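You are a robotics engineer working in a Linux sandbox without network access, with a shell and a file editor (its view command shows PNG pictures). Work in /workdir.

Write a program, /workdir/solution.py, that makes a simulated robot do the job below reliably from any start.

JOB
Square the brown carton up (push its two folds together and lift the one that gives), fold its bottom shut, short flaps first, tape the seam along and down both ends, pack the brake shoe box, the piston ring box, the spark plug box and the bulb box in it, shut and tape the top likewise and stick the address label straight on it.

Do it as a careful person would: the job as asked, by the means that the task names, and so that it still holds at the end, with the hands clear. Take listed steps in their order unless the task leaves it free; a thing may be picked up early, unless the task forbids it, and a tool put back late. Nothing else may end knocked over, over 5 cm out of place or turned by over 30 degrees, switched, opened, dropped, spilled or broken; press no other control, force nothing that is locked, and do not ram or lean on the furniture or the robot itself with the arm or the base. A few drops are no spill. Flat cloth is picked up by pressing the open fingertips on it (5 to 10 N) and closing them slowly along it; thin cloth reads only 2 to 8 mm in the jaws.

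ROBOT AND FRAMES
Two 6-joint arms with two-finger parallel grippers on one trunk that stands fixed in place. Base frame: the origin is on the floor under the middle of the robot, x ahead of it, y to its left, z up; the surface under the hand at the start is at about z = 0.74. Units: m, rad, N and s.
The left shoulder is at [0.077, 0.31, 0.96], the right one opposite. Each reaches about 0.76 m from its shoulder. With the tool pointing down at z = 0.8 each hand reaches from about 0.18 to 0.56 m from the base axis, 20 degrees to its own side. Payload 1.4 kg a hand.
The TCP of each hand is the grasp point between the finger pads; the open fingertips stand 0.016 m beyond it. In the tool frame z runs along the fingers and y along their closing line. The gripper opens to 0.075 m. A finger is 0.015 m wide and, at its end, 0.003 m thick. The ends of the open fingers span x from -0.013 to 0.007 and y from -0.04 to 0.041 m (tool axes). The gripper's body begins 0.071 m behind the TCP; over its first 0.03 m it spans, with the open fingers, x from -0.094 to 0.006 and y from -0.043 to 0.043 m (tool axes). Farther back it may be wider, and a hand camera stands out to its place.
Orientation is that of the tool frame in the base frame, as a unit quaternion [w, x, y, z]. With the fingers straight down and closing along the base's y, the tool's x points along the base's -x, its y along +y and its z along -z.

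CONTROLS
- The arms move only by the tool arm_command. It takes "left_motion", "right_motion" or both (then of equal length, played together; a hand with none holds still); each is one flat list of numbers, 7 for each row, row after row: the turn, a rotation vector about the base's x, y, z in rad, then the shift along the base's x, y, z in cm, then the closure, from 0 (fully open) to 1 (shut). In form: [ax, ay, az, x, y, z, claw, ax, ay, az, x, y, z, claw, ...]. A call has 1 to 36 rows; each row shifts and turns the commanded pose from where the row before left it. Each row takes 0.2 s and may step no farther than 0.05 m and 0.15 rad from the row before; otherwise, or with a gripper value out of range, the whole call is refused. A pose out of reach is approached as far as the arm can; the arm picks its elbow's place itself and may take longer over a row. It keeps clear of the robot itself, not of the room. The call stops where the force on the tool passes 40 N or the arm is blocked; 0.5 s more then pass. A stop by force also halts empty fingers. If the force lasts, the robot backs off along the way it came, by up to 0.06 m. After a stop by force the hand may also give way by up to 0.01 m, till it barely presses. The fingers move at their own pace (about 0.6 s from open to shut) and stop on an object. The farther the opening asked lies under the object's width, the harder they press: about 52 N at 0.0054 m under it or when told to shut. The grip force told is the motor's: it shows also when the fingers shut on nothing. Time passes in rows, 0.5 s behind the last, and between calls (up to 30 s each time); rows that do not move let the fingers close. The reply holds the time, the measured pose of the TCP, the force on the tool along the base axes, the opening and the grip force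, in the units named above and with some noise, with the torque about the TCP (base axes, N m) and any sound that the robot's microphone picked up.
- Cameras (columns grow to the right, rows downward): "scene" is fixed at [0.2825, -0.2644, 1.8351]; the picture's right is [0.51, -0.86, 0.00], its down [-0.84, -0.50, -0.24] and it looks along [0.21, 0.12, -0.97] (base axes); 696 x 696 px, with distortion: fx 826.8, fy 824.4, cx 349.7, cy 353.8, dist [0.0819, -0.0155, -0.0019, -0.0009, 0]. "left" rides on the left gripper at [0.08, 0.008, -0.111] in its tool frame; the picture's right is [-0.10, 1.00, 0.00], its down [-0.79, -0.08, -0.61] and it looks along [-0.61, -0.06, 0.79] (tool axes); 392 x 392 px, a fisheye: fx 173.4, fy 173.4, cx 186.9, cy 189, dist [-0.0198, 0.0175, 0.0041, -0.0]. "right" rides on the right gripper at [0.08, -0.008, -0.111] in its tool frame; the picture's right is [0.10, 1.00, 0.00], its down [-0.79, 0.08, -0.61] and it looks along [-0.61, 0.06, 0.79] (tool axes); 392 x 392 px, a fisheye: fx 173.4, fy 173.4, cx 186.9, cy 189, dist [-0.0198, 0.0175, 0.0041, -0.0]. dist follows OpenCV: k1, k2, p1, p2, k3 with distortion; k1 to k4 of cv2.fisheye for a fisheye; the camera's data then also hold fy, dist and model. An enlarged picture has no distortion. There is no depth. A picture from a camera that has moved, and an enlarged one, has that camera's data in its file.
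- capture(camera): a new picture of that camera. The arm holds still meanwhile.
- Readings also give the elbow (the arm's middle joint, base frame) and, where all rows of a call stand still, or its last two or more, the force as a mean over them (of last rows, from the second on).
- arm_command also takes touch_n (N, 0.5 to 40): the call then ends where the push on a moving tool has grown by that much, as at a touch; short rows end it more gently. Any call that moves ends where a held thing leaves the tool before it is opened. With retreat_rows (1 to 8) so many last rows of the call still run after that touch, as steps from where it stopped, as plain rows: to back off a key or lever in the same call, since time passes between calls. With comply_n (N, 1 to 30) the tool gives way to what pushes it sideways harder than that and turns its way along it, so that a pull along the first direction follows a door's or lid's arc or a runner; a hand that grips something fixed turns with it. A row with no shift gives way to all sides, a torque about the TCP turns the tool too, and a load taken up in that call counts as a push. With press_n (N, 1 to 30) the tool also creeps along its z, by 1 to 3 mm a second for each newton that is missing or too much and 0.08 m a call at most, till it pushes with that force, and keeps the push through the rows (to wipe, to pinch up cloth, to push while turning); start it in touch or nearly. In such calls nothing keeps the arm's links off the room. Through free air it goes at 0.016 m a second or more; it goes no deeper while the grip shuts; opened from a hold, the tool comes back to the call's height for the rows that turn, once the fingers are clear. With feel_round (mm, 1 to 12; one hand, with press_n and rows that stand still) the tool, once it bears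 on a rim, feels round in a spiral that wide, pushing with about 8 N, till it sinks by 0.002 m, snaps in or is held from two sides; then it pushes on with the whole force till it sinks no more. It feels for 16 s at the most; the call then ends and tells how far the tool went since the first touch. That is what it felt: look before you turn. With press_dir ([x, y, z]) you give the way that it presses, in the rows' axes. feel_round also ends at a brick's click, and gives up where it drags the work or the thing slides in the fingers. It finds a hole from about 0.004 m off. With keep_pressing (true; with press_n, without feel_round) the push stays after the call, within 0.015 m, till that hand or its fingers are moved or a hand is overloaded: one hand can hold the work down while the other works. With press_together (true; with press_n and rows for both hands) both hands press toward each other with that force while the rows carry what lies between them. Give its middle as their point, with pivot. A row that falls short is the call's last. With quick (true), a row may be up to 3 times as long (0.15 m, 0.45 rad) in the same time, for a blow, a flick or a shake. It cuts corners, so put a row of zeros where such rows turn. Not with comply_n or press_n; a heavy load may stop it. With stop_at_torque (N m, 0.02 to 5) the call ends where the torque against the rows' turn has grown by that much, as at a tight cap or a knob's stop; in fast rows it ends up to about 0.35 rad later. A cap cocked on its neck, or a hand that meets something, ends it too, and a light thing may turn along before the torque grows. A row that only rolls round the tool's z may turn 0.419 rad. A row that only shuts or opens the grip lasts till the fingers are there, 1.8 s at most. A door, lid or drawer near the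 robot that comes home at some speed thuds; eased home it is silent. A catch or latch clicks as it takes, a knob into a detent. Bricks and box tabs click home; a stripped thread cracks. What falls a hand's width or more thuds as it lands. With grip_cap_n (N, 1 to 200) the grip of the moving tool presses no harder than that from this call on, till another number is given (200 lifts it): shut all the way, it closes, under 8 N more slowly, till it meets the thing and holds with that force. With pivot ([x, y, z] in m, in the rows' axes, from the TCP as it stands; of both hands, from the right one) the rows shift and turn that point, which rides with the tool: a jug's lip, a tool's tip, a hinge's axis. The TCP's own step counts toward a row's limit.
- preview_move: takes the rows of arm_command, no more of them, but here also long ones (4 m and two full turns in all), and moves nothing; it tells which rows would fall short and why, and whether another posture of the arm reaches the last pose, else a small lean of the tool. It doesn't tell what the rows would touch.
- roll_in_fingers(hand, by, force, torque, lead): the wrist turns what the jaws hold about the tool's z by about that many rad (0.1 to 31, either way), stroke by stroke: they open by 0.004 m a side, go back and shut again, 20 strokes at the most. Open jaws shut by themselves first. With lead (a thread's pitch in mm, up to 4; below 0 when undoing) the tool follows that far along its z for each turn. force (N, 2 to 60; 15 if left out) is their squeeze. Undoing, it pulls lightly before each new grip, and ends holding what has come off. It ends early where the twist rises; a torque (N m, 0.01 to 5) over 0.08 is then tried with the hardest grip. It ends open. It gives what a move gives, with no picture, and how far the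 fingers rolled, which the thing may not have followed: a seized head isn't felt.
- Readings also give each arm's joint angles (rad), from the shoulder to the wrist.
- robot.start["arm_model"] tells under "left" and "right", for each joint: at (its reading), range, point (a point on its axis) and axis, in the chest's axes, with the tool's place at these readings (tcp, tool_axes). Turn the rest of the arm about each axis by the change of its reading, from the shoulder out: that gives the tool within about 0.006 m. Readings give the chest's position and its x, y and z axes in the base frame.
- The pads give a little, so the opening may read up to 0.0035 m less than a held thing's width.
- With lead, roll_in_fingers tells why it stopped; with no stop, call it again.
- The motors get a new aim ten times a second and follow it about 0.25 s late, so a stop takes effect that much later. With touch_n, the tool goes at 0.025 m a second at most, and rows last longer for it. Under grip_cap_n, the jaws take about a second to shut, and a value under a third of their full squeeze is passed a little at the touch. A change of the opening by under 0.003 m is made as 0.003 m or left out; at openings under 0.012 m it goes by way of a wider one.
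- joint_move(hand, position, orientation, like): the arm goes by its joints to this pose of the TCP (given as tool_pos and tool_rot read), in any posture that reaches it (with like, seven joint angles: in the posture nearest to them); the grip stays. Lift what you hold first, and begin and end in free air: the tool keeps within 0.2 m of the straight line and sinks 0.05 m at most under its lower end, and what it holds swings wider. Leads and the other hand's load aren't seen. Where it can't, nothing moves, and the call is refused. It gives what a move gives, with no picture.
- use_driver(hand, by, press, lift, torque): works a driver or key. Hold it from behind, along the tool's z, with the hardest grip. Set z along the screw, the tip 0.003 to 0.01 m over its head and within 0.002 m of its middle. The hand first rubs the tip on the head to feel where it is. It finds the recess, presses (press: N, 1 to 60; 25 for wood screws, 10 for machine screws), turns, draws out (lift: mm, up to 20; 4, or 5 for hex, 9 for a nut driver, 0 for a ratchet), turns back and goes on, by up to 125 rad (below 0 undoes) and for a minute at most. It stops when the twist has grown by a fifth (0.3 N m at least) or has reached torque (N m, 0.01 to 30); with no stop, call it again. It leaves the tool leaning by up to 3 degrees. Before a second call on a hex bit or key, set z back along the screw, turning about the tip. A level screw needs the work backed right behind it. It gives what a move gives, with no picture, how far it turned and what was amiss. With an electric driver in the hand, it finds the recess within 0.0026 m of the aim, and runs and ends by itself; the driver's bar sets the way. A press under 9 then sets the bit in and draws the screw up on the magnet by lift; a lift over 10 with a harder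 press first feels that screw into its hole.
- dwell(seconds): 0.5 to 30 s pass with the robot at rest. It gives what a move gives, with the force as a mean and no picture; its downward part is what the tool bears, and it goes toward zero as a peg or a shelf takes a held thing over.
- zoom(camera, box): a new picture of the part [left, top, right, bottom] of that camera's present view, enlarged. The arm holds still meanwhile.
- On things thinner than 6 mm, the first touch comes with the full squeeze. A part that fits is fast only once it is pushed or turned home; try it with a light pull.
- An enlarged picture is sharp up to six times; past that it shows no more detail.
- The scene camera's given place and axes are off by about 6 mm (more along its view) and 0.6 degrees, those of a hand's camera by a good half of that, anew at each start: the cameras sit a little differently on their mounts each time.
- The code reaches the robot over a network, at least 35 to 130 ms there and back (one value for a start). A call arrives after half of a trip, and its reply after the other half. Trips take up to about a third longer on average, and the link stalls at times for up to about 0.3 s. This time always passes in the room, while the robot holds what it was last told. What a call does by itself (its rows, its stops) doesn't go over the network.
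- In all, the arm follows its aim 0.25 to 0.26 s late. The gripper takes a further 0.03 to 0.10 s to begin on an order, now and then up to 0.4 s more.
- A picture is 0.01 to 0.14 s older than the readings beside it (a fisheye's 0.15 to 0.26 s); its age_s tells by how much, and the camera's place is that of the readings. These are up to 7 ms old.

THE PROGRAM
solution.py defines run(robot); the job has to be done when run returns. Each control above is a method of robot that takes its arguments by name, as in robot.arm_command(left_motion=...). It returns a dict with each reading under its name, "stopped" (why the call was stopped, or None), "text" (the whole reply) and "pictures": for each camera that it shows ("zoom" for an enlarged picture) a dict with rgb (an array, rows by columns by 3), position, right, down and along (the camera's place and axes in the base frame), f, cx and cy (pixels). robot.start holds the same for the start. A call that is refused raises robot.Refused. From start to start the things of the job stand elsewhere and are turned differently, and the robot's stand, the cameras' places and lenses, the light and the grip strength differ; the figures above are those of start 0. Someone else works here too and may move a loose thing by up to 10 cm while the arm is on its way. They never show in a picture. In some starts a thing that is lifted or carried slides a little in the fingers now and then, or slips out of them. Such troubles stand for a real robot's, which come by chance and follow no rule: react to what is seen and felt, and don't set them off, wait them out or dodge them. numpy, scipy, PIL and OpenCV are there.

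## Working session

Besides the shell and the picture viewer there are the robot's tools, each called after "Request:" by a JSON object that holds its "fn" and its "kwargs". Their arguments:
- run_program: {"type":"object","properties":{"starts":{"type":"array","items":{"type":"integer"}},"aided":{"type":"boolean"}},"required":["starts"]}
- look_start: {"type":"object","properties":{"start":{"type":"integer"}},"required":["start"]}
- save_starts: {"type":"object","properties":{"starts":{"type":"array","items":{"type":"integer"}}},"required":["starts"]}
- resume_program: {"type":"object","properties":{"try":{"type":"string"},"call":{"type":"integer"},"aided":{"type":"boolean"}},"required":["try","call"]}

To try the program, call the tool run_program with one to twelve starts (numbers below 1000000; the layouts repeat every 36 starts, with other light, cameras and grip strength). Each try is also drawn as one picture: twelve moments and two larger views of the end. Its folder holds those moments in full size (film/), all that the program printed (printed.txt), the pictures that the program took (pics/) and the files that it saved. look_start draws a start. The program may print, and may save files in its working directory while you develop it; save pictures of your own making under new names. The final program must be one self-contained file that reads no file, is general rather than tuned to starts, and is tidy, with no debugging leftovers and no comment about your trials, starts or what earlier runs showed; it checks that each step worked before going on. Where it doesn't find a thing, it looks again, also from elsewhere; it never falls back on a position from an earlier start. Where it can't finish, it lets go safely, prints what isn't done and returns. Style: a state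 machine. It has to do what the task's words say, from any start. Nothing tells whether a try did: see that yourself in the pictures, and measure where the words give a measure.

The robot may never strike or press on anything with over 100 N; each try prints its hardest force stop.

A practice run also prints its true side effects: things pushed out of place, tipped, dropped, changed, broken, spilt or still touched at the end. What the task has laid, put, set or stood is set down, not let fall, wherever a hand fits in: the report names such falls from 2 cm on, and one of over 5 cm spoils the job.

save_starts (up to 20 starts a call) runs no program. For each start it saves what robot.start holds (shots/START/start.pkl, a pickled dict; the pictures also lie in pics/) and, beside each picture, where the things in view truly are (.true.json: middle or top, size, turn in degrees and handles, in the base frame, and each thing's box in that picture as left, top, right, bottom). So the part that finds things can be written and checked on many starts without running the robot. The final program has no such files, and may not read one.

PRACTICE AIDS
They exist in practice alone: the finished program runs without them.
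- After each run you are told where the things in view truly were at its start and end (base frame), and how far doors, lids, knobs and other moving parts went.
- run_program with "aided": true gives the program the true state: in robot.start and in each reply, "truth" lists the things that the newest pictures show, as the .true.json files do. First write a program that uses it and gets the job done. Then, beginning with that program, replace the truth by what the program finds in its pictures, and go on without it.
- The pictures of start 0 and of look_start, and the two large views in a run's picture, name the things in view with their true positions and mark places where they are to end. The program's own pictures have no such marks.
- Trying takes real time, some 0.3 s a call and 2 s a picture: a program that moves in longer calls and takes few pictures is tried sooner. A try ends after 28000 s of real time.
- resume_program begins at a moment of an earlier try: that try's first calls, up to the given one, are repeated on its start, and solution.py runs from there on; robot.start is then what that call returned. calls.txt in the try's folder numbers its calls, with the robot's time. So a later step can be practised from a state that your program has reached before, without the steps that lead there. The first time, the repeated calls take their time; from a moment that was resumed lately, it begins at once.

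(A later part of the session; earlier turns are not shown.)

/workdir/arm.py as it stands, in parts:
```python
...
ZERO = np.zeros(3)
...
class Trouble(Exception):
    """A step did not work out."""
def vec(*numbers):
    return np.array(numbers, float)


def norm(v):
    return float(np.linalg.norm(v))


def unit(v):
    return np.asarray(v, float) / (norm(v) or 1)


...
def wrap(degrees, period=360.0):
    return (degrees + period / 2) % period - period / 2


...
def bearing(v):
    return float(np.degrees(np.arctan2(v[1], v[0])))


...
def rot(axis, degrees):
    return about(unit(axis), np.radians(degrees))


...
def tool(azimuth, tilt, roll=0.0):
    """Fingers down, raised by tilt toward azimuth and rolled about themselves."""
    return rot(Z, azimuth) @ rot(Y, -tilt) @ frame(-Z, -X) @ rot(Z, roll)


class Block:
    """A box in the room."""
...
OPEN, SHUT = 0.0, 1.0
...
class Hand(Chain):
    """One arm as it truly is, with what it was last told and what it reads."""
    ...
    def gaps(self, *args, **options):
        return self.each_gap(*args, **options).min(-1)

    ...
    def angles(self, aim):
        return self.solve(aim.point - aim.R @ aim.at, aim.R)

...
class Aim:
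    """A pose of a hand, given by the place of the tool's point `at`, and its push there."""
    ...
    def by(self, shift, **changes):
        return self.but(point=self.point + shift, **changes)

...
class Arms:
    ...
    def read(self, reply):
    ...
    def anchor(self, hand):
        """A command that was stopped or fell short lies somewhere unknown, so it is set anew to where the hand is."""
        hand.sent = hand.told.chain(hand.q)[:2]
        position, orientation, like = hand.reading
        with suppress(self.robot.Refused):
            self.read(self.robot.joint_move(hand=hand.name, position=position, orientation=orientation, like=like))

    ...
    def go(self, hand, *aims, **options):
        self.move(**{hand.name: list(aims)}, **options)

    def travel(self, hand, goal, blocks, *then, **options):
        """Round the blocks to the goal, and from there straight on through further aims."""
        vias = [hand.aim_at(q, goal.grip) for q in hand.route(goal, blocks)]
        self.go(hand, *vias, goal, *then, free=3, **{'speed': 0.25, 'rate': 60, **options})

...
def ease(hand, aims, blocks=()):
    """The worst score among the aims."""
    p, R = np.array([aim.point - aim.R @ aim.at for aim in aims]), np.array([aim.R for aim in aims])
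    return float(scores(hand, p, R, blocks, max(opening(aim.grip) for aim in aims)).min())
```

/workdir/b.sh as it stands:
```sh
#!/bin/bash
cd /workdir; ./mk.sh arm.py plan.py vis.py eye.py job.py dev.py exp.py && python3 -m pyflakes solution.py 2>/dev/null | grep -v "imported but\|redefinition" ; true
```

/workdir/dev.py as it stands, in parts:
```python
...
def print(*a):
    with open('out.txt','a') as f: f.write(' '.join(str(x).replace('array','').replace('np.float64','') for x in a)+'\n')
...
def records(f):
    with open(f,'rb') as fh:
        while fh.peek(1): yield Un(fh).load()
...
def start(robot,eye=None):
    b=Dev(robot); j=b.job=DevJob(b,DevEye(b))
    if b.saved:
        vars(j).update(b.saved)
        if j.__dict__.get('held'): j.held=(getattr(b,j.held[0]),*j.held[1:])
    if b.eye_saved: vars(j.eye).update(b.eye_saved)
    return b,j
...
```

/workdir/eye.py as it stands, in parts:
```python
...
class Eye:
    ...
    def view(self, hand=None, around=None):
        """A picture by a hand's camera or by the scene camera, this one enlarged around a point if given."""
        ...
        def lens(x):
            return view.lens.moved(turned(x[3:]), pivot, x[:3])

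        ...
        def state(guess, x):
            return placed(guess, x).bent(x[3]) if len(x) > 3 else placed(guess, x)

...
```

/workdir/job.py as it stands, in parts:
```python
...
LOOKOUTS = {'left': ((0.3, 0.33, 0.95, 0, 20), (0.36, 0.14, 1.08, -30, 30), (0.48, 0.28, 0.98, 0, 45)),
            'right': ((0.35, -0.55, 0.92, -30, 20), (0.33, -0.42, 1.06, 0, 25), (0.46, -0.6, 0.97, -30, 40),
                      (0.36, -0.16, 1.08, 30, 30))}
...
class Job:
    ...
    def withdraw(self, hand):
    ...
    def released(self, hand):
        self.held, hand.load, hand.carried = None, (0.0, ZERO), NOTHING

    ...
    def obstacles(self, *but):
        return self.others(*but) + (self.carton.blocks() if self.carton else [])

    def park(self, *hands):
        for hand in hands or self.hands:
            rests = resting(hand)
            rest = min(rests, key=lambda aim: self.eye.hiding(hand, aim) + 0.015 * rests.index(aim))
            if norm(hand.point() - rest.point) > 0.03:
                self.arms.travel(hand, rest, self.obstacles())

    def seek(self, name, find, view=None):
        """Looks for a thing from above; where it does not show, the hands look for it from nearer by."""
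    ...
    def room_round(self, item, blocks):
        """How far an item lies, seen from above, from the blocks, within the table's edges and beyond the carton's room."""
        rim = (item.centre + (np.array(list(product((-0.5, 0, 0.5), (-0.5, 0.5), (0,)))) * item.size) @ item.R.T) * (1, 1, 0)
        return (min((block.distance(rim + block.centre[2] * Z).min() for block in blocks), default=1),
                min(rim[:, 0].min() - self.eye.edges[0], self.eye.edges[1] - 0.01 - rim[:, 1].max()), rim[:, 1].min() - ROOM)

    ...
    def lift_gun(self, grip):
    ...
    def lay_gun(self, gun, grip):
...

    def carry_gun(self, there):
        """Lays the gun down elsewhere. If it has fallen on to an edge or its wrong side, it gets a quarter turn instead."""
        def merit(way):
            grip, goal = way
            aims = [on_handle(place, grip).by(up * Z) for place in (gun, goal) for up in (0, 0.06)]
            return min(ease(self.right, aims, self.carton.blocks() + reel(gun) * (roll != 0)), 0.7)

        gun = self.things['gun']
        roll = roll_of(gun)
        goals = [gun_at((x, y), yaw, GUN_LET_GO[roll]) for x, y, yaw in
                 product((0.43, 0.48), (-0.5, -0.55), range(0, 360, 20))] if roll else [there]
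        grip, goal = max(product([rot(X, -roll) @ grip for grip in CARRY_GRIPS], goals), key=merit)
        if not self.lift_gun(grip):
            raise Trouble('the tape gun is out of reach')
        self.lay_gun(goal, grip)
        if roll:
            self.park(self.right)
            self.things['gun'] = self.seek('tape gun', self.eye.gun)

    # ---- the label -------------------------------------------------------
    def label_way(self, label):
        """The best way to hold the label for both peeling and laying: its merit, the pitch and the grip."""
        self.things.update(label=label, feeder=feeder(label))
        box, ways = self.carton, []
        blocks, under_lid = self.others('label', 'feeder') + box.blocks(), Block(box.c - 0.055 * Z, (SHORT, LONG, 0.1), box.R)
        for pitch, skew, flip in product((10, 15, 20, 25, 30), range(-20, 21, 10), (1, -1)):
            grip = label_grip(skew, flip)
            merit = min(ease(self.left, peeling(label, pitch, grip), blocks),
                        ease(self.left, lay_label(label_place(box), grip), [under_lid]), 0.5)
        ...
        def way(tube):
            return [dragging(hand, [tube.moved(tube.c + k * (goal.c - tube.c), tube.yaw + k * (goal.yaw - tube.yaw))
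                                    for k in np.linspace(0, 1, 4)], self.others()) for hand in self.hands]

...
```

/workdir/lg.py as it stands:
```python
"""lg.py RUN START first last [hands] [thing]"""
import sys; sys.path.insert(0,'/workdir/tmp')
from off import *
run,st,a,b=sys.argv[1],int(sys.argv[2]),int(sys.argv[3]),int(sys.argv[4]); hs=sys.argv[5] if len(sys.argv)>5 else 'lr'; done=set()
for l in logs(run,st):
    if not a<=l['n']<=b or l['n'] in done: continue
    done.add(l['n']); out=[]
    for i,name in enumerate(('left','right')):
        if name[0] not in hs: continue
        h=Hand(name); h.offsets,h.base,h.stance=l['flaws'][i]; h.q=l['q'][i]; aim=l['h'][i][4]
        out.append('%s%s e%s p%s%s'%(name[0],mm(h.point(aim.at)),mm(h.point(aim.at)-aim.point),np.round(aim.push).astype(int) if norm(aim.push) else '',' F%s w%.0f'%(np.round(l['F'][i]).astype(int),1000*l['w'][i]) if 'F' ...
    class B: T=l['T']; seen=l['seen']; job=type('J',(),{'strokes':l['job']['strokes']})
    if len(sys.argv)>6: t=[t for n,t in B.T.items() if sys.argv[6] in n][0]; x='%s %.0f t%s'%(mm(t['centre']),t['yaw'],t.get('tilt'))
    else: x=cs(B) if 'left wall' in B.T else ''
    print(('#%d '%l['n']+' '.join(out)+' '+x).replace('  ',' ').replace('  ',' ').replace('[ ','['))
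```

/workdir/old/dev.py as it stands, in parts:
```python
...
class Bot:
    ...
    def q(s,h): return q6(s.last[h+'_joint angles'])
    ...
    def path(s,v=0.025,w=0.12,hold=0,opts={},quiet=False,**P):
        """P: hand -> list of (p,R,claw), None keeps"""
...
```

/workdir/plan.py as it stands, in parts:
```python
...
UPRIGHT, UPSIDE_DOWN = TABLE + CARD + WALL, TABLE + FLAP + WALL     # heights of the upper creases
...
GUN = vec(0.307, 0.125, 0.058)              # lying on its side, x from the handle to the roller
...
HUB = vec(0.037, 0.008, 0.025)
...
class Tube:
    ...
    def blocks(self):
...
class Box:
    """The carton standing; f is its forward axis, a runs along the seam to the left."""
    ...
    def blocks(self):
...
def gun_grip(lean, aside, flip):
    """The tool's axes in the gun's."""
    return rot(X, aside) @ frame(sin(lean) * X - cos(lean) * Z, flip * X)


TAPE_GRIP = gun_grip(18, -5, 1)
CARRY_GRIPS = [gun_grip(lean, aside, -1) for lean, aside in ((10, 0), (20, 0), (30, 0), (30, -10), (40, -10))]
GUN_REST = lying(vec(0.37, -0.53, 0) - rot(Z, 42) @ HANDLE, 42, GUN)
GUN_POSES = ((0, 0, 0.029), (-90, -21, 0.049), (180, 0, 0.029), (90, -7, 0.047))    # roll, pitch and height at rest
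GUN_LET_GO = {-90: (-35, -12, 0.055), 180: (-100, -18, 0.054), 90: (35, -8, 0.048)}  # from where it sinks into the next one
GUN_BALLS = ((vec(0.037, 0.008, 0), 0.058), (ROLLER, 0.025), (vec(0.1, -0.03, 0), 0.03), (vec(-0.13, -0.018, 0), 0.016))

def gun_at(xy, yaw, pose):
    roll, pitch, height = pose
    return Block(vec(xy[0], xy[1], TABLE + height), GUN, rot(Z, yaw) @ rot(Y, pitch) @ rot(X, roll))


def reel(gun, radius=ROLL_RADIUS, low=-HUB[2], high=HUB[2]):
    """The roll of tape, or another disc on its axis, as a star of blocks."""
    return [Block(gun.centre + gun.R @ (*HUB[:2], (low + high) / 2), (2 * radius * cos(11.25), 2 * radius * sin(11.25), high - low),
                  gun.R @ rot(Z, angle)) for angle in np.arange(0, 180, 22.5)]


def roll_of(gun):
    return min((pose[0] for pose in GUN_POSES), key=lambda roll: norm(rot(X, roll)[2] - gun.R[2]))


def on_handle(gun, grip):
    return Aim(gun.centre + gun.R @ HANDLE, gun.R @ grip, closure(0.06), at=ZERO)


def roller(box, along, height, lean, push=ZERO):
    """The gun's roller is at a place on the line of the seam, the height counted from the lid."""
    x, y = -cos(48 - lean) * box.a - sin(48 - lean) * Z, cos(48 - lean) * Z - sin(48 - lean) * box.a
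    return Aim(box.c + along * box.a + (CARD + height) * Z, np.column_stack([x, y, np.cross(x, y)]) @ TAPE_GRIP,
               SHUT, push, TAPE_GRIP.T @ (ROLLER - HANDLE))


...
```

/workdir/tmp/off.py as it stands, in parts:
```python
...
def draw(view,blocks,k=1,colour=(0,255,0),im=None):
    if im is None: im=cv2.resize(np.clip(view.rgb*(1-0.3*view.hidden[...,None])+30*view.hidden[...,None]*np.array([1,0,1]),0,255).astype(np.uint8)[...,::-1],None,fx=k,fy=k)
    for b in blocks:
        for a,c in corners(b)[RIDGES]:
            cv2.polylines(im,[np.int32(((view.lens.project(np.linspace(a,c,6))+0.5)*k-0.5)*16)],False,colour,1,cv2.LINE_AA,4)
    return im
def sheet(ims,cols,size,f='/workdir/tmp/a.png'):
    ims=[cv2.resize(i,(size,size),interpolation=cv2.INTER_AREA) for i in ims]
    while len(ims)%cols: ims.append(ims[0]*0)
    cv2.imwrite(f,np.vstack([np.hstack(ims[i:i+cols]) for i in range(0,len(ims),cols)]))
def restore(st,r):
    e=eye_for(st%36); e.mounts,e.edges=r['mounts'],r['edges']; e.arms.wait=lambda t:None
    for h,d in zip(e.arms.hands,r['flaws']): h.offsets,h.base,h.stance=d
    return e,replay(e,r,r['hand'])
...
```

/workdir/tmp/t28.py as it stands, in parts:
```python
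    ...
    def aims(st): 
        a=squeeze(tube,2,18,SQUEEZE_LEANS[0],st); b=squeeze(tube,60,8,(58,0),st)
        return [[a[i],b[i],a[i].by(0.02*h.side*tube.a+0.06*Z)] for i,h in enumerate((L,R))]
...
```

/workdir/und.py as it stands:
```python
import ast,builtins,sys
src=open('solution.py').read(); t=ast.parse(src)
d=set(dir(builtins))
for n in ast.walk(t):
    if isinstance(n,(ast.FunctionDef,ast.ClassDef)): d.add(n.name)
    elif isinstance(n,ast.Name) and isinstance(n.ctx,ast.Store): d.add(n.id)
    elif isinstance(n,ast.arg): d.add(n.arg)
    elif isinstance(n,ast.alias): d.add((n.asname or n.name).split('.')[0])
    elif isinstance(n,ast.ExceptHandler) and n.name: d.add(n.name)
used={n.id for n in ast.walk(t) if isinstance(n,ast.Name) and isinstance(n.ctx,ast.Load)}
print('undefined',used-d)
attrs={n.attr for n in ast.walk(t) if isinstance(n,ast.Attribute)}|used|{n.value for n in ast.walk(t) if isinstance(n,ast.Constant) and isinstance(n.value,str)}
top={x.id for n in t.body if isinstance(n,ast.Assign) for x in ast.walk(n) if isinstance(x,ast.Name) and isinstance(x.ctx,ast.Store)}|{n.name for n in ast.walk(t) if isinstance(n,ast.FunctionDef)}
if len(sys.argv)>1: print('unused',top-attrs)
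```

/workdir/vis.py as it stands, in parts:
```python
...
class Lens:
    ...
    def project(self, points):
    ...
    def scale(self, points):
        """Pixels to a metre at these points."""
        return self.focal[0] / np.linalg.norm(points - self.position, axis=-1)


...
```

```bash
cd /workdir && cat lk.py | head -30; cat > tmp/t33.py <<'E'
import sys; sys.path.insert(0,'/workdir/tmp')
from off import *
rs=[r for r in records('/workdir/runs/107_start9/looks.pkl') if 305<=r['n']<=335]
ims=[]
for r in rs[:6]:
    e,v=restore(9,r); print(r['n'],r['hand'],r['T']['red tape gun'] if 'red tape gun' in r['seen'] else None)
    im=draw(v,[],1); P=v.lens.project(vec(.502,-.518,.79)); s=v.lens.scale(vec(.502,-.518,.79))*0.22
    M=np.array([[200/s,0,200-P[0]*200/s],[0,200/s,200-P[1]*200/s]]); ims.append(cv2.warpAffine(im,M,(400,400),flags=cv2.INTER_CUBIC))
sheet(ims,3,400)
E
python3 tmp/t33.py
```

```text
"""lk.py SIZE COLS RUN:START:n,n,n ... : montage of recorded looks with the fitted carton"""
import sys; sys.path.insert(0,'/workdir/tmp')
from off import *
ims=[]
for arg in sys.argv[3:]:
    run,st,ns=arg.split(':'); d='/workdir/runs/%s_start%s'%(run,st); ns=[int(n) for n in ns.split(',')]
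    fits={f['n']:f for f in records(d+'/fits.pkl')} if os.path.exists(d+'/fits.pkl') else {}
    rs=list(records(d+'/looks.pkl'))
    for n in ns:
        r=min(rs,key=lambda r:abs(r['n']-n)); e,v=restore(int(st),r); f=fits.get(r['n'])
        im=draw(v,f['found'].blocks() if f and f['found'] else [],k=1 if v.shape[0]>500 else 2); cv2.putText(im,'%s #%d'%(st,r['n']),(10,30),0,1,(255,255,255),2); ims.append(im)
sheet(ims,int(sys.argv[2]),int(sys.argv[1]))
315 None {'name': 'red tape gun', 'centre': [0.502, -0.518, 0.789], 'size': [0.307, 0.125, 0.058], 'yaw': 104.0, 'tilt': 90, 'foot_top_z': [0.676, 0.903], 'handles': [[0.525, -0.609, 0.772]]}
317 None None
319 None None
320 None None
323 right {'name': 'red tape gun', 'centre': [0.502, -0.518, 0.789], 'size': [0.307, 0.125, 0.058], 'yaw': 104.0, 'tilt': 90, 'foot_top_z': [0.676, 0.903], 'handles': [[0.525, -0.609, 0.772]]}
332 None {'name': 'red tape gun', 'centre': [0.502, -0.518, 0.789], 'size': [0.307, 0.125, 0.058], 'yaw': 104.0, 'tilt': 90, 'foot_top_z': [0.676, 0.903], 'handles': [[0.525, -0.609, 0.772]]}
```

View /workdir/tmp/a.png

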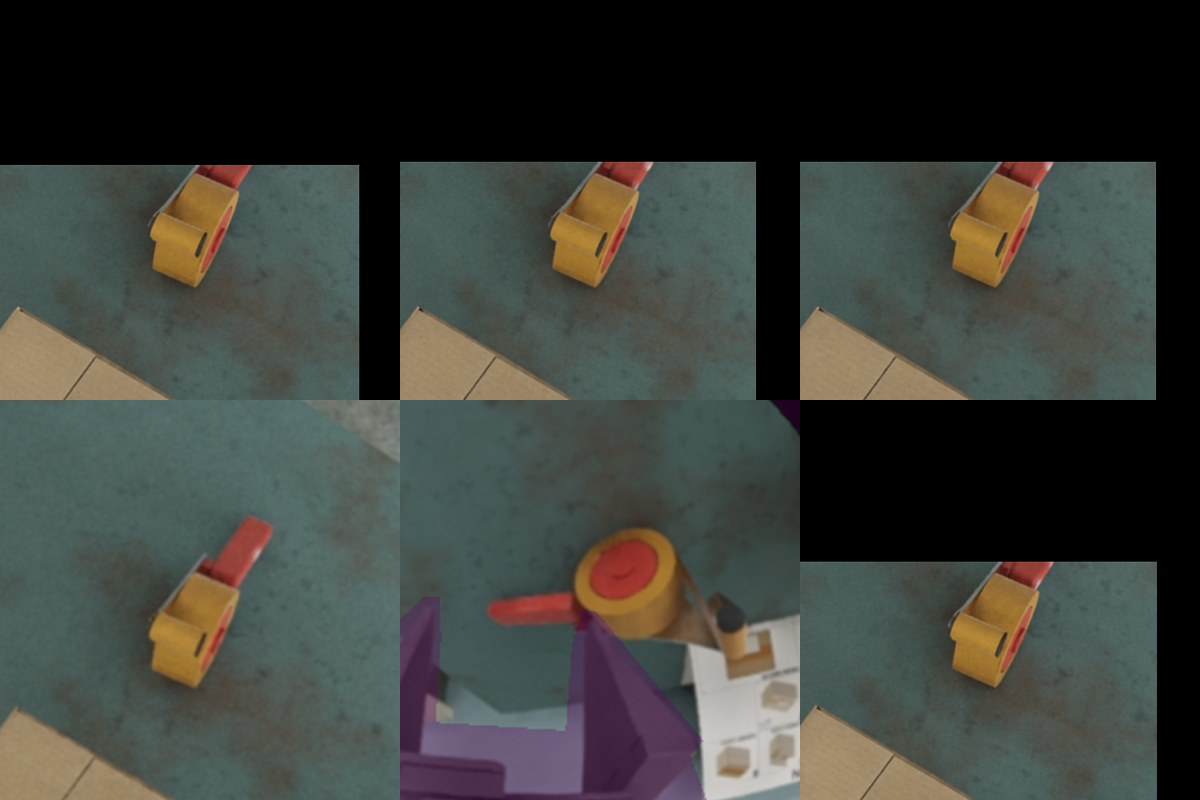

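```bash
cd /workdir && cat > tmp/t32.py <<'E'
import sys; sys.path.insert(0,'/workdir/tmp')
from off import *
L,R=Hand('left'),Hand('right'); L.other,R.other=R,L; L.q=L.angles(Aim(vec(.22,.5,1),tool(50,30))); R.q=L.q.copy()
box=Box((.39,-.11),15,UPSIDE_DOWN)
ways=list(product((-20,-5,10,20,30,40),(0,-10,10),(-1,1)))
for pose in GUN_POSES:
    roll=pose[0]; gun=gun_at((.4,-.5),0,pose); print('roll',roll)
    for flip in (-1,1):
        print('  flip',flip,[(l,int(1000*R.gaps(R.angles(on_handle(gun,rot(X,-roll)@gun_grip(l,0,flip))),reel(gun),0.06,-1,alone=True))) for l in (-20,-5,10,20,30,40)])
for pose in GUN_POSES:
  roll=pose[0]
  for xy in ((.48,-.52),(.38,-.42)):
   out=[]
   for yaw in range(0,360,30):
    gun=gun_at(xy,yaw,pose)
    def m(place,grip): return ease(R,[on_handle(place,grip).by(up*Z) for up in (0,.06)],box.blocks()+reel(place))
    r=sorted(((m(gun,rot(X,-roll)@gun_grip(*w)),w) for w in ways),reverse=True)
    out.append('%d:%.1f%s'%(yaw,r[0][0],str(r[0][1]).replace(' ','')))
   print(roll,*out)
E
python3 tmp/t32.py
```

```text
roll 0
  flip -1 [(-20, -8), (-5, -4), (10, 2), (20, 9), (30, 17), (40, 24)]
  flip 1 [(-20, 21), (-5, 30), (10, 36), (20, 34), (30, 32), (40, 30)]
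roll -90
  flip -1 [(-20, 3), (-5, 14), (10, 24), (20, 29), (30, 28), (40, 27)]
  flip 1 [(-20, 29), (-5, 39), (10, 36), (20, 34), (30, 33), (40, 31)]
roll 180
  flip -1 [(-20, -8), (-5, -4), (10, 4), (20, 12), (30, 19), (40, 25)]
  flip 1 [(-20, 22), (-5, 31), (10, 36), (20, 34), (30, 32), (40, 24)]
roll 90
  flip -1 [(-20, -17), (-5, -17), (10, 3), (20, 10), (30, 16), (40, 23)]
  flip 1 [(-20, -18), (-5, 4), (10, 29), (20, 40), (30, 39), (40, 31)]
0 0:1.1(40,10,-1) 30:1.1(40,-10,-1) 60:1.1(-20,-10,1) 90:1.1(-20,-10,1) 120:1.1(-20,-10,1) 150:0.9(-20,-10,1) 180:1.1(-20,10,1) 210:1.1(-20,10,1) 240:1.1(-20,10,1) 270:1.1(40,10,-1) 300:1.1(40,10,-1) 330:1.1(40,10,-1)
0 0:1.1(30,10,-1) 30:1.1(40,10,-1) 60:1.1(40,-10,1) 90:1.1(10,-10,1) 120:1.1(-5,-10,1) 150:1.1(-20,10,1) 180:1.1(-20,10,1) 210:1.1(-5,10,1) 240:1.1(-5,10,1) 270:1.1(-5,-10,1) 300:1.1(30,-10,-1) 330:1.1(30,-10,-1)
-90 0:1.1(40,10,-1) 30:1.1(30,-10,-1) 60:1.1(-20,-10,1) 90:0.6(-20,-10,1) 120:-0.4(-20,0,1) 150:-0.4(-20,10,1) 180:-0.4(-20,10,1) 210:0.4(-20,10,1) 240:1.1(-20,10,1) 270:1.1(30,10,-1) 300:1.1(40,0,-1) 330:1.1(20,10,-1)
-90 0:1.1(-5,10,-1) 30:1.1(20,10,-1) 60:1.1(20,-10,1) 90:1.1(-20,-10,1) 120:1.1(-20,-10,1) 150:1.1(-20,-10,1) 180:1.1(-20,10,1) 210:1.1(-20,10,1) 240:1.1(-20,10,1) 270:1.1(-20,-10,1) 300:1.1(-5,10,-1) 330:1.1(-5,10,-1)
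180 0:1.1(40,10,-1) 30:1.1(40,0,-1) 60:1.1(-5,-10,1) 90:1.1(-20,-10,1) 120:1.1(-20,-10,1) 150:0.9(-20,0,1) 180:1.1(-20,10,1) 210:1.1(-20,10,1) 240:1.1(-20,10,1) 270:1.1(40,10,-1) 300:1.1(40,10,-1) 330:1.1(40,10,-1)
180 0:1.1(20,-10,-1) 30:1.1(40,10,-1) 60:1.1(40,-10,1) 90:1.1(10,-10,1) 120:1.1(-5,0,1) 150:1.1(-20,10,1) 180:1.1(-20,10,1) 210:1.1(-5,10,1) 240:1.1(10,10,1) 270:1.1(-5,-10,1) 300:1.1(30,10,-1) 330:1.1(20,-10,-1)
90 0:1.1(40,10,-1) 30:1.1(40,0,-1) 60:1.1(10,-10,1) 90:0.2(-5,-10,1) 120:-0.4(-5,0,1) 150:-0.4(-5,10,1) 180:-0.4(-5,10,1) 210:0.2(-5,10,1) 240:1.1(10,10,1) 270:1.1(40,10,-1) 300:1.1(40,10,-1) 330:1.1(40,10,-1)
90 0:0.8(30,10,-1) 30:1.1(40,10,-1) 60:1.1(40,-10,1) 90:1.1(10,-10,1) 120:1.1(10,-10,1) 150:0.4(-5,0,1) 180:0.5(10,10,1) 210:1.1(10,10,1) 240:1.1(10,0,1) 270:0.3(-5,0,1) 300:1.1(30,0,-1) 330:1.1(30,-10,-1)
```

```bash
cd /workdir && cat > tmp/t32.py <<'E'
import sys; sys.path.insert(0,'/workdir/tmp')
from off import *
L,R=Hand('left'),Hand('right'); L.other,R.other=R,L; L.q=L.angles(Aim(vec(.22,.5,1),tool(50,30))); R.q=L.q.copy()
box=Box((.39,-.11),15,UPSIDE_DOWN)
def solid(gun): return reel(gun)+[Block(gun.centre+gun.R@(0.1,-0.035,0),(0.11,0.06,0.056),gun.R)]
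for pose in GUN_POSES[1::2]:
  roll=pose[0]
  for xy in ((.502,-.518),(.45,-.45)):
   out=[]
   for yaw in (75,90,104,120,135,150,180,210):
    gun=gun_at(xy,yaw,pose)
    def aim(place,grip,b): return on_handle(place,grip).by(-b*place.R[:,0])
    def m(place,grip,b): return ease(R,[aim(place,grip,b).by(up*Z) for up in (0,.06)],box.blocks()+solid(place))
    r=sorted(((m(gun,rot(X,-roll)@gun_grip(*w[:3]),w[3]),w) for w in product((-45,-35,-20,-5,10,20),(0,-10,10,-20,20),(-1,1),(0,))),reverse=True)
    out.append('%d:%.1f%s'%(yaw,r[0][0],str(r[0][1][:3]).replace(' ','')))
   print(roll,*out)
E
python3 tmp/t32.py
```

```text
-90 75:1.1(-5,-20,1) 90:0.4(-20,-20,1) 104:0.3(-20,-20,1) 120:-0.4(-20,-10,1) 135:-0.8(-20,-20,1) 150:-1.3(-5,-20,1) 180:-0.4(-20,20,1) 210:0.4(-20,20,1)
-90 75:1.1(-5,-20,1) 90:1.1(-5,-20,1) 104:1.1(-5,-20,1) 120:0.6(-20,-10,1) 135:0.5(-20,-10,1) 150:0.2(-20,-20,1) 180:0.4(-20,10,1) 210:1.0(-5,20,1)
90 75:1.1(10,-20,1) 90:0.2(-5,-10,1) 104:0.2(-5,-20,1) 120:-0.4(-5,-10,1) 135:-0.5(-5,-20,1) 150:-0.6(-5,-20,1) 180:-0.4(-5,20,1) 210:0.0(-5,20,1)
90 75:1.1(10,-20,1) 90:1.1(10,-20,1) 104:1.1(10,-20,1) 120:0.3(-5,0,1) 135:0.3(-5,0,1) 150:0.2(-5,-10,1) 180:0.2(-5,10,1) 210:0.9(10,20,1)
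```

```bash
cd /workdir && python3 - <<'E'
import re
p=open('plan.py').read()
p=p.replace("""CARRY_GRIPS = [gun_grip(lean, aside, -1) for lean, aside in ((10, 0), (20, 0), (30, 0), (30, -10), (40, -10))]
""","""CARRY_GRIPS = ([gun_grip(lean, aside, -1) for lean, aside in ((10, 0), (20, 0), (30, 0), (30, -10), (40, -10))]
               + [gun_grip(lean, aside, 1) for lean, aside in product((10, -5, -20, 25), (0, -10, 10))])
""")
p=p.replace("""GUN_LET_GO = {-90: (-35, -12, 0.055), 180: (-100, -18, 0.054), 90: (35, -8, 0.048)}  # from where it sinks into the next one
""","""GUN_HALF_OVER = (-100, -18, 0.054)                                                  # from where it sinks on to its back
""")
p=p.replace("""def roller(box, along""","""def toppling(hand, gun, blocks):
    \"\"\"The way on which the fingertips push a gun that stands on an edge over on to its side.\"\"\"
    side = gun.R[:, 2]
    spot = gun.centre + gun.R @ HUB + 0.03 * Z
    ways = [[Aim(spot + out * side + up * Z, tool(bearing(spot - hand.base), tilt, roll), SHUT)
             for out, up in ((0.035, 0.07), (0.035, 0), (-0.055, 0), (-0.055, 0.07))]
            for tilt, roll in product((10, 30, 50), range(-90, 91, 30))]
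    return max(ways, key=lambda aims: min(ease(hand, aims, blocks), ease(hand, aims[:2], reel(gun))))


def roller(box, along""")
open('plan.py','w').write(p)
j=open('job.py').read()
a=j.index("    def carry_gun(self, there):"); b=j.index("    # ---- the label")
j=j[:a]+'''    def carry_gun(self, there):
        """Lays the gun down elsewhere. If it has fallen on to an edge or its wrong side, it gets a quarter turn instead."""
        def merit(place, grip):
            return min(ease(hand, [on_handle(place, grip).by(up * Z) for up in (0, 0.06)], blocks), 0.7)

        def free(place):
            gap, margin, _ = self.room_round(place, blocks)
            return gap > 0.02 and margin > 0.01

        hand, gun, blocks = self.right, self.things['gun'], self.obstacles('gun')
        roll = roll_of(gun)
        if abs(roll) == 90:
            over, *aims = toppling(hand, gun, blocks)
            self.arms.travel(hand, over, blocks + reel(gun))
            self.arms.go(hand, *aims, speed=0.05)
        else:
            goals = [there] if not roll else list(filter(free, (gun_at((x, y), yaw, GUN_HALF_OVER) for x, y, yaw
                                                                in product((0.42, 0.47), (-0.48, -0.54), range(0, 360, 20)))))
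            grips = sorted((rot(X, -roll) @ grip for grip in CARRY_GRIPS), key=lambda grip: -merit(gun, grip))
            grip, goal = max(product(grips, goals or [there]), key=lambda way: min(merit(gun, way[0]), merit(*way[::-1])))
            if not self.lift_gun(grip):
                raise Trouble('the tape gun is out of reach')
            self.lay_gun(goal, grip)
        if roll:
            self.park(hand)
            self.things['gun'] = self.seek('tape gun', self.eye.gun)

'''+j[b:]
open('job.py','w').write(j)
E
cat > exp.py <<'E'
def run(robot):
    b,j=start(robot); j.until,j.loud,j.after,j.most=None,(),0,9
    import traceback
    R=b.right; state={'roll':-90}
    def truegun(view=None):
        t=b.T['red tape gun']; c=np.array(t['centre']); yaw=bearing(c-t['handles'][0])
        pose=[p for p in GUN_POSES if p[0]==state['roll']][0]
        yaw-=wrap(bearing(gun_at((0,0),0,pose).R@vec(.093,.018,0)))
        return gun_at(c,yaw,pose)
    def looks(tag):
        j.park(R); j.eye.view()
        for x,y,z,az,tl in LOOKOUTS['right']:
            aim=Aim(vec(x,y,z),tool(az,tl),OPEN)
            if R.gaps(R.angles(aim),j.obstacles(),0.075)>0.02: b.travel(R,aim,j.obstacles()); j.eye.view(R)
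        print(tag,'#%d'%b.n,b.T['red tape gun']); j.things['gun']=truegun(); j.park(R)
    j.eye.gun=truegun
    try:
        for h in b.hands: j.withdraw(h); b.anchor(h)
        j.held=None; j.released(R); j.park()
        j.things['gun']=truegun(); looks('upside down')
        j.carry_gun(GUN_REST); state['roll']=0; looks('normal')
        j.carry_gun(GUN_REST); looks('rest')
        def merit(place,grip): return ease(R,[on_handle(place,grip).by(up*Z) for up in (0,.06)],j.obstacles('gun'))
        gun=j.things['gun']
        grip,goal=max(product(CARRY_GRIPS,[gun_at((.45,-.5),yaw,(95,-7,.052)) for yaw in range(0,360,20)]),key=lambda w:min(merit(gun,w[0]),merit(*w[::-1])))
        print('stand up',merit(goal,grip),bearing(goal.R[:,0]),j.lift_gun(grip)); j.lay_gun(goal,grip); state['roll']=90; looks('upright')
        gun=j.things['gun']; fake=Block(gun.centre,GUN,gun.R@np.diag([1,1,-1.]))
        over,*aims=toppling(R,fake,j.obstacles('gun')); b.travel(R,over,j.obstacles()); b.go(R,*aims,speed=0.05); state['roll']=180; looks('flipped')
        j.carry_gun(GUN_REST); state['roll']=-90; looks('over')
        j.carry_gun(GUN_REST); state['roll']=0; looks('normal')
    except Exception: print('#%d'%b.n,traceback.format_exc()[-900:])
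E
./b.sh; python3 und.py; sed -n 300,316p runs/107_start9/calls.txt | cut -c1-100
```

```text
undefined set()
300 707.8 s capture
301 710.5 s arm_command
302 711.7 s dwell
303 713.5 s arm_command
304 714.9 s arm_command
305 722.6 s arm_command
306 724.0 s arm_command
307 726.2 s arm_command
308 728.1 s arm_command
309 728.9 s joint_move
310 730.1 s arm_command
311 732.0 s arm_command
312 732.8 s joint_move
313 739.3 s arm_command
314 743.0 s arm_command
315 743.1 s zoom
316 748.9 s arm_command
```

Request:
{"fn": "resume_program", "kwargs": {"try": "107_start9", "call": 315, "aided": true}}

```text
start 9: the program ran to its end; ended at 807 s after 40 calls; force stops 0; side effects: none; picture: runs/108_start9/film.png
truly, at the start (base frame, m): brown carton middle [0.401, -0.091, 0.742], turned -82.0 degrees; brake shoe box middle [0.304, 0.188, 0.758], turned 19.0 degrees; brown carton inside top [0.357, -0.097, 0.828], turned -82.0 degrees; piston ring box middle [0.451, 0.114, 0.75], turned 153.0 degrees; spark plug box middle [0.601, 0.076, 0.752], turned 138.0 degrees; bulb box middle [0.353, 0.315, 0.759], turned 66.0 degrees; address label middle [0.587, 0.205, 0.815], turned -85.0 degrees; brown carton left bottom flap middle [0.307, -0.069, 0.749], turned to 0.0 degrees (shut 90.0, open 0.0); brown carton front bottom flap middle [0.308, -0.104, 0.742], turned to 0.0 degrees (shut 90.0, open 0.0); brown carton left wall middle [0.396, -0.056, 0.749], turned to 2.0 degrees (shut 90.0, open 0.0); brown carton back bottom flap middle [0.333, -0.273, 0.752], turned to 0.0 degrees (shut 90.0, open 0.0); brown carton back wall middle [0.425, -0.259, 0.752], turned to 178.0 degrees (shut 90.0, open 0.0); brown carton left top flap middle [0.485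, -0.043, 0.749], turned to 0.0 degrees (shut 90.0, open 0.0); brown carton front top flap middle [0.494, -0.077, 0.742], turned to 0.0 degrees (shut 90.0, open 0.0); brown carton back top flap middle [0.518, -0.245, 0.752], turned to 0.0 degrees (shut 90.0, open 0.0)
truly, at the end (base frame, m): brown carton middle [0.506, -0.102, 0.876], turned 97.0 degrees; brake shoe box middle [0.304, 0.188, 0.758], turned 19.0 degrees; brown carton inside top [0.42, -0.113, 0.921], turned 97.0 degrees; piston ring box middle [0.449, 0.378, 0.75], turned -168.0 degrees; spark plug box middle [0.445, 0.278, 0.752], turned 177.0 degrees; bulb box middle [0.353, 0.315, 0.759], turned 66.0 degrees; address label middle [0.587, 0.205, 0.815], turned -85.0 degrees; brown carton left wall middle [0.435, -0.233, 0.876], turned to 89.3 degrees (shut 90.0, open 0.0); brown carton left bottom flap middle [0.43, -0.19, 0.923], turned to 90.0 degrees (shut 90.0, open 0.0); brown carton left top flap middle [0.435, -0.233, 0.787], turned to -0.2 degrees (shut 90.0, open 0.0); brown carton back wall middle [0.333, -0.122, 0.876], turned to 90.7 degrees (shut 90.0, open 0.0); brown carton back bottom flap middle [0.376, -0.117, 0.927], turned to 90.2 degrees (shut 90.0, open 0.0)
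truly, parts that move: brown carton left bottom flap turns from 90 (shut) to 0 (open) degrees: 0 at the start, 0 to 126 on the way, 90 at the end; brown carton front bottom flap turns from 90 (shut) to 0 (open) degrees: 0 at the start, -0.1 to 90.3 on the way, 90.3 at the end; brown carton left wall turns from 90 (shut) to 0 (open) degrees: 2 at the start, 2 to 135 on the way, 89.3 at the end; brown carton back bottom flap turns from 90 (shut) to 0 (open) degrees: 0 at the start, -7.7 to 90.3 on the way, 90.2 at the end; brown carton back wall turns from 90 (shut) to 0 (open) degrees: 178 at the start, 45 to 178 on the way, 90.7 at the end; brown carton left top flap turns from 90 (shut) to 0 (open) degrees: 0 at the start, -0.2 to 1.3 on the way, -0.2 at the end; brown carton front top flap turns from 90 (shut) to 0 (open) degrees: 0 at the start, -1.9 to 4.5 on the way, 2.3 at the end; brown carton back top flap turns from 90 (shut) to 0 (open) degrees: 0 at the start, -2.3 to 3.3 on the way, -0.4 at the end
```

```bash
cd /workdir && cat runs/108_start9/out.txt
```

```text
resumed 107_start9 315 tape dt -0.10 d 0.015
upside down #336 {'name': 'red tape gun', 'centre': [0.502, -0.518, 0.789], 'size': [0.307, 0.125, 0.058], 'yaw': 104.0, 'tilt': 90, 'foot_top_z': [0.676, 0.903], 'handles': [[0.525, -0.609, 0.772]]}
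normal #354 {'name': 'red tape gun', 'centre': [0.616, -0.495, 0.769], 'size': [0.307, 0.125, 0.058], 'yaw': 92.0, 'tilt': 0, 'foot_top_z': [0.74, 0.798], 'handles': [[0.638, -0.588, 0.769]]}
#355 Traceback (most recent call last):
  File "solution.py", line 2634, in run
    j.carry_gun(GUN_REST); looks('rest')
    ~~~~~~~~~~~^^^^^^^^^^
  File "solution.py", line 1891, in carry_gun
    raise Trouble('the tape gun is out of reach')
<run_path>.Trouble: the tape gun is out of reach
```

```bash
cd /workdir && python3 - <<'E'
p=open('plan.py').read()
a=p.index("def toppling("); b=p.index("def roller(box")
p=p[:a]+'''def poking(hand, gun, blocks):
    """The fingertips push a gun that stands on an edge over on to its side, or draw one that lies flat nearer."""
    hub, side = gun.centre + gun.R @ (*HUB[:2], 0), gun.R[:, 2]
    if abs(roll_of(gun)) == 90:
        path = [(hub + out * side + up * Z, ZERO) for out, up in ((0.06, 0.1), (0.06, 0.03), (-0.022, 0.03), (-0.022, 0.1))]
    else:
        way = (GUN_REST.centre - gun.centre) * (1, 1, 0)
        way, top = min(norm(way), 0.15) * unit(way), hub + GUN[2] / 2 * Z
        path = [(top + 0.05 * Z, ZERO), (top, ZERO), (top, -8 * Z), (top + way, 6 * unit(way) - 8 * Z), (top + way, -8 * Z),
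                (top + way, ZERO), (top + way + 0.05 * Z, ZERO)]
    ways = [[Aim(point, tool(bearing(hub - hand.base), tilt, roll), SHUT, push) for point, push in path]
            for tilt, roll in product((10, 30, 45, 60), (0, 30, -30, 60, -60, 90, -90))]
    merits = [min(ease(hand, aims, blocks), ease(hand, aims[:2], reel(gun)) + 0.5 * (len(aims) > 4), 0.8) for aims in ways]
    if max(merits) < 0:
        raise Trouble('the tape gun is out of reach')
    return ways[np.argmax(merits)]


'''+p[b:]
open('plan.py','w').write(p)
j=open('job.py').read()
a=j.index("        roll = roll_of(gun)\n"); b=j.index("    # ---- the label")
j=j[:a]+'''        roll = roll_of(gun)
        places = (gun_at((x, y), yaw, GUN_HALF_OVER) for x, y, yaw in product((0.42, 0.47), (-0.48, -0.54), range(0, 360, 20)))
        goals = list(filter(free, places)) if roll == 180 else []
        grip, goal = max(product([rot(X, -roll) @ grip for grip in CARRY_GRIPS], goals or [there]),
                         key=lambda way: min(merit(gun, way[0]), merit(*way[::-1])))
        if abs(roll) != 90 and self.lift_gun(grip):
            self.lay_gun(goal, grip)
        else:
            over, *aims = poking(hand, self.things['gun'], blocks)
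            self.arms.travel(hand, over, self.obstacles())
            self.arms.go(hand, *aims, speed=0.05)
        if roll or self.things['gun'] is not there:
            self.park(hand)
            self.things['gun'] = self.seek('tape gun', self.eye.gun)

'''+j[b:]
j=j.replace("Lays the gun down elsewhere. If it has fallen on to an edge or its wrong side, it gets a quarter turn instead.","Lays the gun down elsewhere. If it has fallen over or lies out of reach, it is brought one step nearer to that.")
open('job.py','w').write(j)
e=open('exp.py').read()
e=e.replace("state={'roll':-90}","state={'roll':0}")
e=e.replace("""looks('upside down')
        j.carry_gun(GUN_REST); state['roll']=0; looks('normal')
""","""j.carry_gun(GUN_REST); looks('drawn')
""").replace("j.things['gun']=truegun(); j.carry_gun","j.things['gun']=truegun(); j.carry_gun")
e=e.replace("fake=Block(gun.centre,GUN,gun.R@np.diag([1,1,-1.]))","fake=Block(gun.centre,GUN,gun.R@np.diag([1,1,-1.]))").replace("toppling(","poking(")
open('exp.py','w').write(e)
E
./b.sh; python3 und.py; cat exp.py | sed -n 15,32p
```

```text
undefined set()
        print(tag,'#%d'%b.n,b.T['red tape gun']); j.things['gun']=truegun(); j.park(R)
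    j.eye.gun=truegun
    try:
        for h in b.hands: j.withdraw(h); b.anchor(h)
        j.held=None; j.released(R); j.park()
        j.things['gun']=truegun(); j.carry_gun(GUN_REST); looks('drawn')
        j.carry_gun(GUN_REST); looks('rest')
        def merit(place,grip): return ease(R,[on_handle(place,grip).by(up*Z) for up in (0,.06)],j.obstacles('gun'))
        gun=j.things['gun']
        grip,goal=max(product(CARRY_GRIPS,[gun_at((.45,-.5),yaw,(95,-7,.052)) for yaw in range(0,360,20)]),key=lambda w:min(merit(gun,w[0]),merit(*w[::-1])))
        print('stand up',merit(goal,grip),bearing(goal.R[:,0]),j.lift_gun(grip)); j.lay_gun(goal,grip); state['roll']=90; looks('upright')
        gun=j.things['gun']; fake=Block(gun.centre,GUN,gun.R@np.diag([1,1,-1.]))
        over,*aims=poking(R,fake,j.obstacles('gun')); b.travel(R,over,j.obstacles()); b.go(R,*aims,speed=0.05); state['roll']=180; looks('flipped')
        j.carry_gun(GUN_REST); state['roll']=-90; looks('over')
        j.carry_gun(GUN_REST); state['roll']=0; looks('normal')
    except Exception: print('#%d'%b.n,traceback.format_exc()[-900:])
```

Request:
{"fn": "resume_program", "kwargs": {"try": "108_start9", "call": 354, "aided": true}}

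```text
start 9: the program ran to its end; ended at 939 s after 76 calls; force stops 0; side effects: none; picture: runs/109_start9/film.png
truly, at the start (base frame, m): brown carton middle [0.401, -0.091, 0.742], turned -82.0 degrees; brake shoe box middle [0.304, 0.188, 0.758], turned 19.0 degrees; brown carton inside top [0.357, -0.097, 0.828], turned -82.0 degrees; piston ring box middle [0.451, 0.114, 0.75], turned 153.0 degrees; spark plug box middle [0.601, 0.076, 0.752], turned 138.0 degrees; bulb box middle [0.353, 0.315, 0.759], turned 66.0 degrees; address label middle [0.587, 0.205, 0.815], turned -85.0 degrees; brown carton left bottom flap middle [0.307, -0.069, 0.749], turned to 0.0 degrees (shut 90.0, open 0.0); brown carton front bottom flap middle [0.308, -0.104, 0.742], turned to 0.0 degrees (shut 90.0, open 0.0); brown carton left wall middle [0.396, -0.056, 0.749], turned to 2.0 degrees (shut 90.0, open 0.0); brown carton back bottom flap middle [0.333, -0.273, 0.752], turned to 0.0 degrees (shut 90.0, open 0.0); brown carton back wall middle [0.425, -0.259, 0.752], turned to 178.0 degrees (shut 90.0, open 0.0); brown carton left top flap middle [0.485, -0.043, 0.749], turned to 0.0 degrees (shut 90.0, open 0.0); brown carton front top flap middle [0.494, -0.077, 0.742], turned to 0.0 degrees (shut 90.0, open 0.0); brown carton back top flap middle [0.518, -0.245, 0.752], turned to 0.0 degrees (shut 90.0, open 0.0)
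truly, at the end (base frame, m): brown carton middle [0.506, -0.102, 0.876], turned 97.0 degrees; brake shoe box middle [0.304, 0.188, 0.758], turned 19.0 degrees; brown carton inside top [0.42, -0.113, 0.921], turned 97.0 degrees; piston ring box middle [0.449, 0.378, 0.75], turned -168.0 degrees; spark plug box middle [0.445, 0.278, 0.752], turned 177.0 degrees; bulb box middle [0.353, 0.315, 0.759], turned 66.0 degrees; address label middle [0.587, 0.205, 0.815], turned -85.0 degrees; red tape gun middle [0.367, -0.909, 0.775], turned 109.0 degrees
truly, parts that move: brown carton left bottom flap turns from 90 (shut) to 0 (open) degrees: 0 at the start, 0 to 90 on the way, 90 at the end; brown carton front bottom flap turns from 90 (shut) to 0 (open) degrees: 0 at the start, 0 to 90.3 on the way, 90.3 at the end; brown carton left wall turns from 90 (shut) to 0 (open) degrees: 2 at the start, 2 to 89.3 on the way, 89.3 at the end; brown carton back bottom flap turns from 90 (shut) to 0 (open) degrees: 0 at the start, 0 to 90.2 on the way, 90.2 at the end; brown carton back wall turns from 90 (shut) to 0 (open) degrees: 178 at the start, 90.7 to 178 on the way, 90.7 at the end; brown carton left top flap turns from 90 (shut) to 0 (open) degrees: 0 at the start, -0.2 to 0 on the way, -0.2 at the end; brown carton front top flap turns from 90 (shut) to 0 (open) degrees: 0 at the start, 0 to 0 on the way, 0 at the end; brown carton back top flap turns from 90 (shut) to 0 (open) degrees: 0 at the start, -0.4 to 0 on the way, -0.4 at the end
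```

```bash
cd /workdir && cat runs/109_start9/out.txt
```

```text
resumed 108_start9 354 tape dt -0.10 d 0.003
drawn #379 {'name': 'red tape gun', 'centre': [0.51, -0.455, 0.769], 'size': [0.307, 0.125, 0.058], 'yaw': 125.0, 'tilt': 0, 'foot_top_z': [0.74, 0.798], 'handles': [[0.577, -0.522, 0.769]]}
rest #416 {'name': 'red tape gun', 'centre': [0.41, -0.475, 0.769], 'size': [0.307, 0.125, 0.058], 'yaw': 43.0, 'tilt': 0, 'foot_top_z': [0.74, 0.798], 'handles': [[0.352, -0.551, 0.769]]}
stand up 0.5865576799369836 -160.00000000000003 True
  #430 stopped in row 36 (right hand): the held thing left the tool [0. 1. 1.] [ 1. -1.  3.]
#430 avel
    self.go(hand, *vias, goal, *then, free=3, **{'speed': 0.25, 'rate': 60, **options})
    ~~~~~~~^^^^^^^^^^^^^^^^^^^^^^^^^^^^^^^^^^^^^^^^^^^^^^^^^^^^^^^^^^^^^^^^^^^^^^^^^^^^
  File "solution.py", line 434, in go
    self.move(**{hand.name: list(aims)}, **options)
    ~~~~~~~~~^^^^^^^^^^^^^^^^^^^^^^^^^^^^^^^^^^^^^^
  File "solution.py", line 356, in move
    self.play({hand: c + c[-1:] * hold for hand, c in commands.items()}, **options)
    ~~~~~~~~~^^^^^^^^^^^^^^^^^^^^^^^^^^^^^^^^^^^^^^^^^^^^^^^^^^^^^^^^^^^^^^^^^^^^^^
  File "solution.py", line 2511, in play
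    try: super().play(commands,**o)
         ~~~~~~~~~~~~^^^^^^^^^^^^^^
  File "solution.py", line 396, in play
    raise Trouble('a move was cut short: ' + reply['stopped'][:110])
<run_path>.Trouble: a move was cut short: stopped in row 36 (right hand): the held thing left the tool; the commanded pose is now the measured one
```

```bash
cd /workdir && sed -i 's/for yaw in range(0,360,20)\]),key=lambda w/for yaw in range(-20,110,10)]),key=lambda w/; s/j.things\[.gun.\]=truegun(); j.carry_gun(GUN_REST); looks(.drawn.)/j.things["gun"]=truegun()/; /looks(.rest.)/d' exp.py && ./b.sh && sed -n 18,26p exp.py; python3 lg.py 109 9 420 431 r "red tape gun" | cut -c1-200
```

```text
        for h in b.hands: j.withdraw(h); b.anchor(h)
        j.held=None; j.released(R); j.park()
        j.things["gun"]=truegun()
        def merit(place,grip): return ease(R,[on_handle(place,grip).by(up*Z) for up in (0,.06)],j.obstacles('gun'))
        gun=j.things['gun']
        grip,goal=max(product(CARRY_GRIPS,[gun_at((.45,-.5),yaw,(95,-7,.052)) for yaw in range(-20,110,10)]),key=lambda w:min(merit(gun,w[0]),merit(*w[::-1])))
        print('stand up',merit(goal,grip),bearing(goal.R[:,0]),j.lift_gun(grip)); j.lay_gun(goal,grip); state['roll']=90; looks('upright')
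        gun=j.things['gun']; fake=Block(gun.centre,GUN,gun.R@np.diag([1,1,-1.]))
        over,*aims=poking(R,fake,j.obstacles('gun')); b.travel(R,over,j.obstacles()); b.go(R,*aims,speed=0.05); state['roll']=180; looks('flipped')
#420 r[380 -525 828] e[0 0 1] p F[-3 3 0] w60 [410 -475 769] 43 t0
#421 r[379 -525 827] e[-1 1 0] p F[-4 3 1] w60 [410 -475 769] 43 t0
#422 r[379 -525 828] e[0 1 1] p F[-3 3 2] w60 [410 -475 769] 43 t0
#423 r[379 -525 828] e[0 1 1] p F[-3 3 2] w60 [410 -475 769] 43 t0
#424 r[377 -521 765] e[-3 4 -2] p F[0 -1 2] w60 [410 -475 769] 43 t0
#425 r[378 -522 766] e[-2 3 -1] p F[-1 -1 1] w60 [410 -475 769] 43 t0
#426 r[378 -526 766] e[-2 0 -1] p F[0 0 1] w60 [410 -475 769] 43 t0
#427 r[378 -526 766] e[-2 0 -1] p F[1 0 1] w60 [410 -475 769] 43 t0
#428 r[377 -524 768] e[-3 2 1] p F[-2 0 9] w22 [410 -475 771] 42 t6
#429 r[381 -531 828] e[1 -6 1] p F[0 0 -7] w22 [414 -483 826] 42 t10
#430 r[451 -757 1023] e[0 0 0] p F[1 -1 3] w0 [378 -894 787] 111 t167
```

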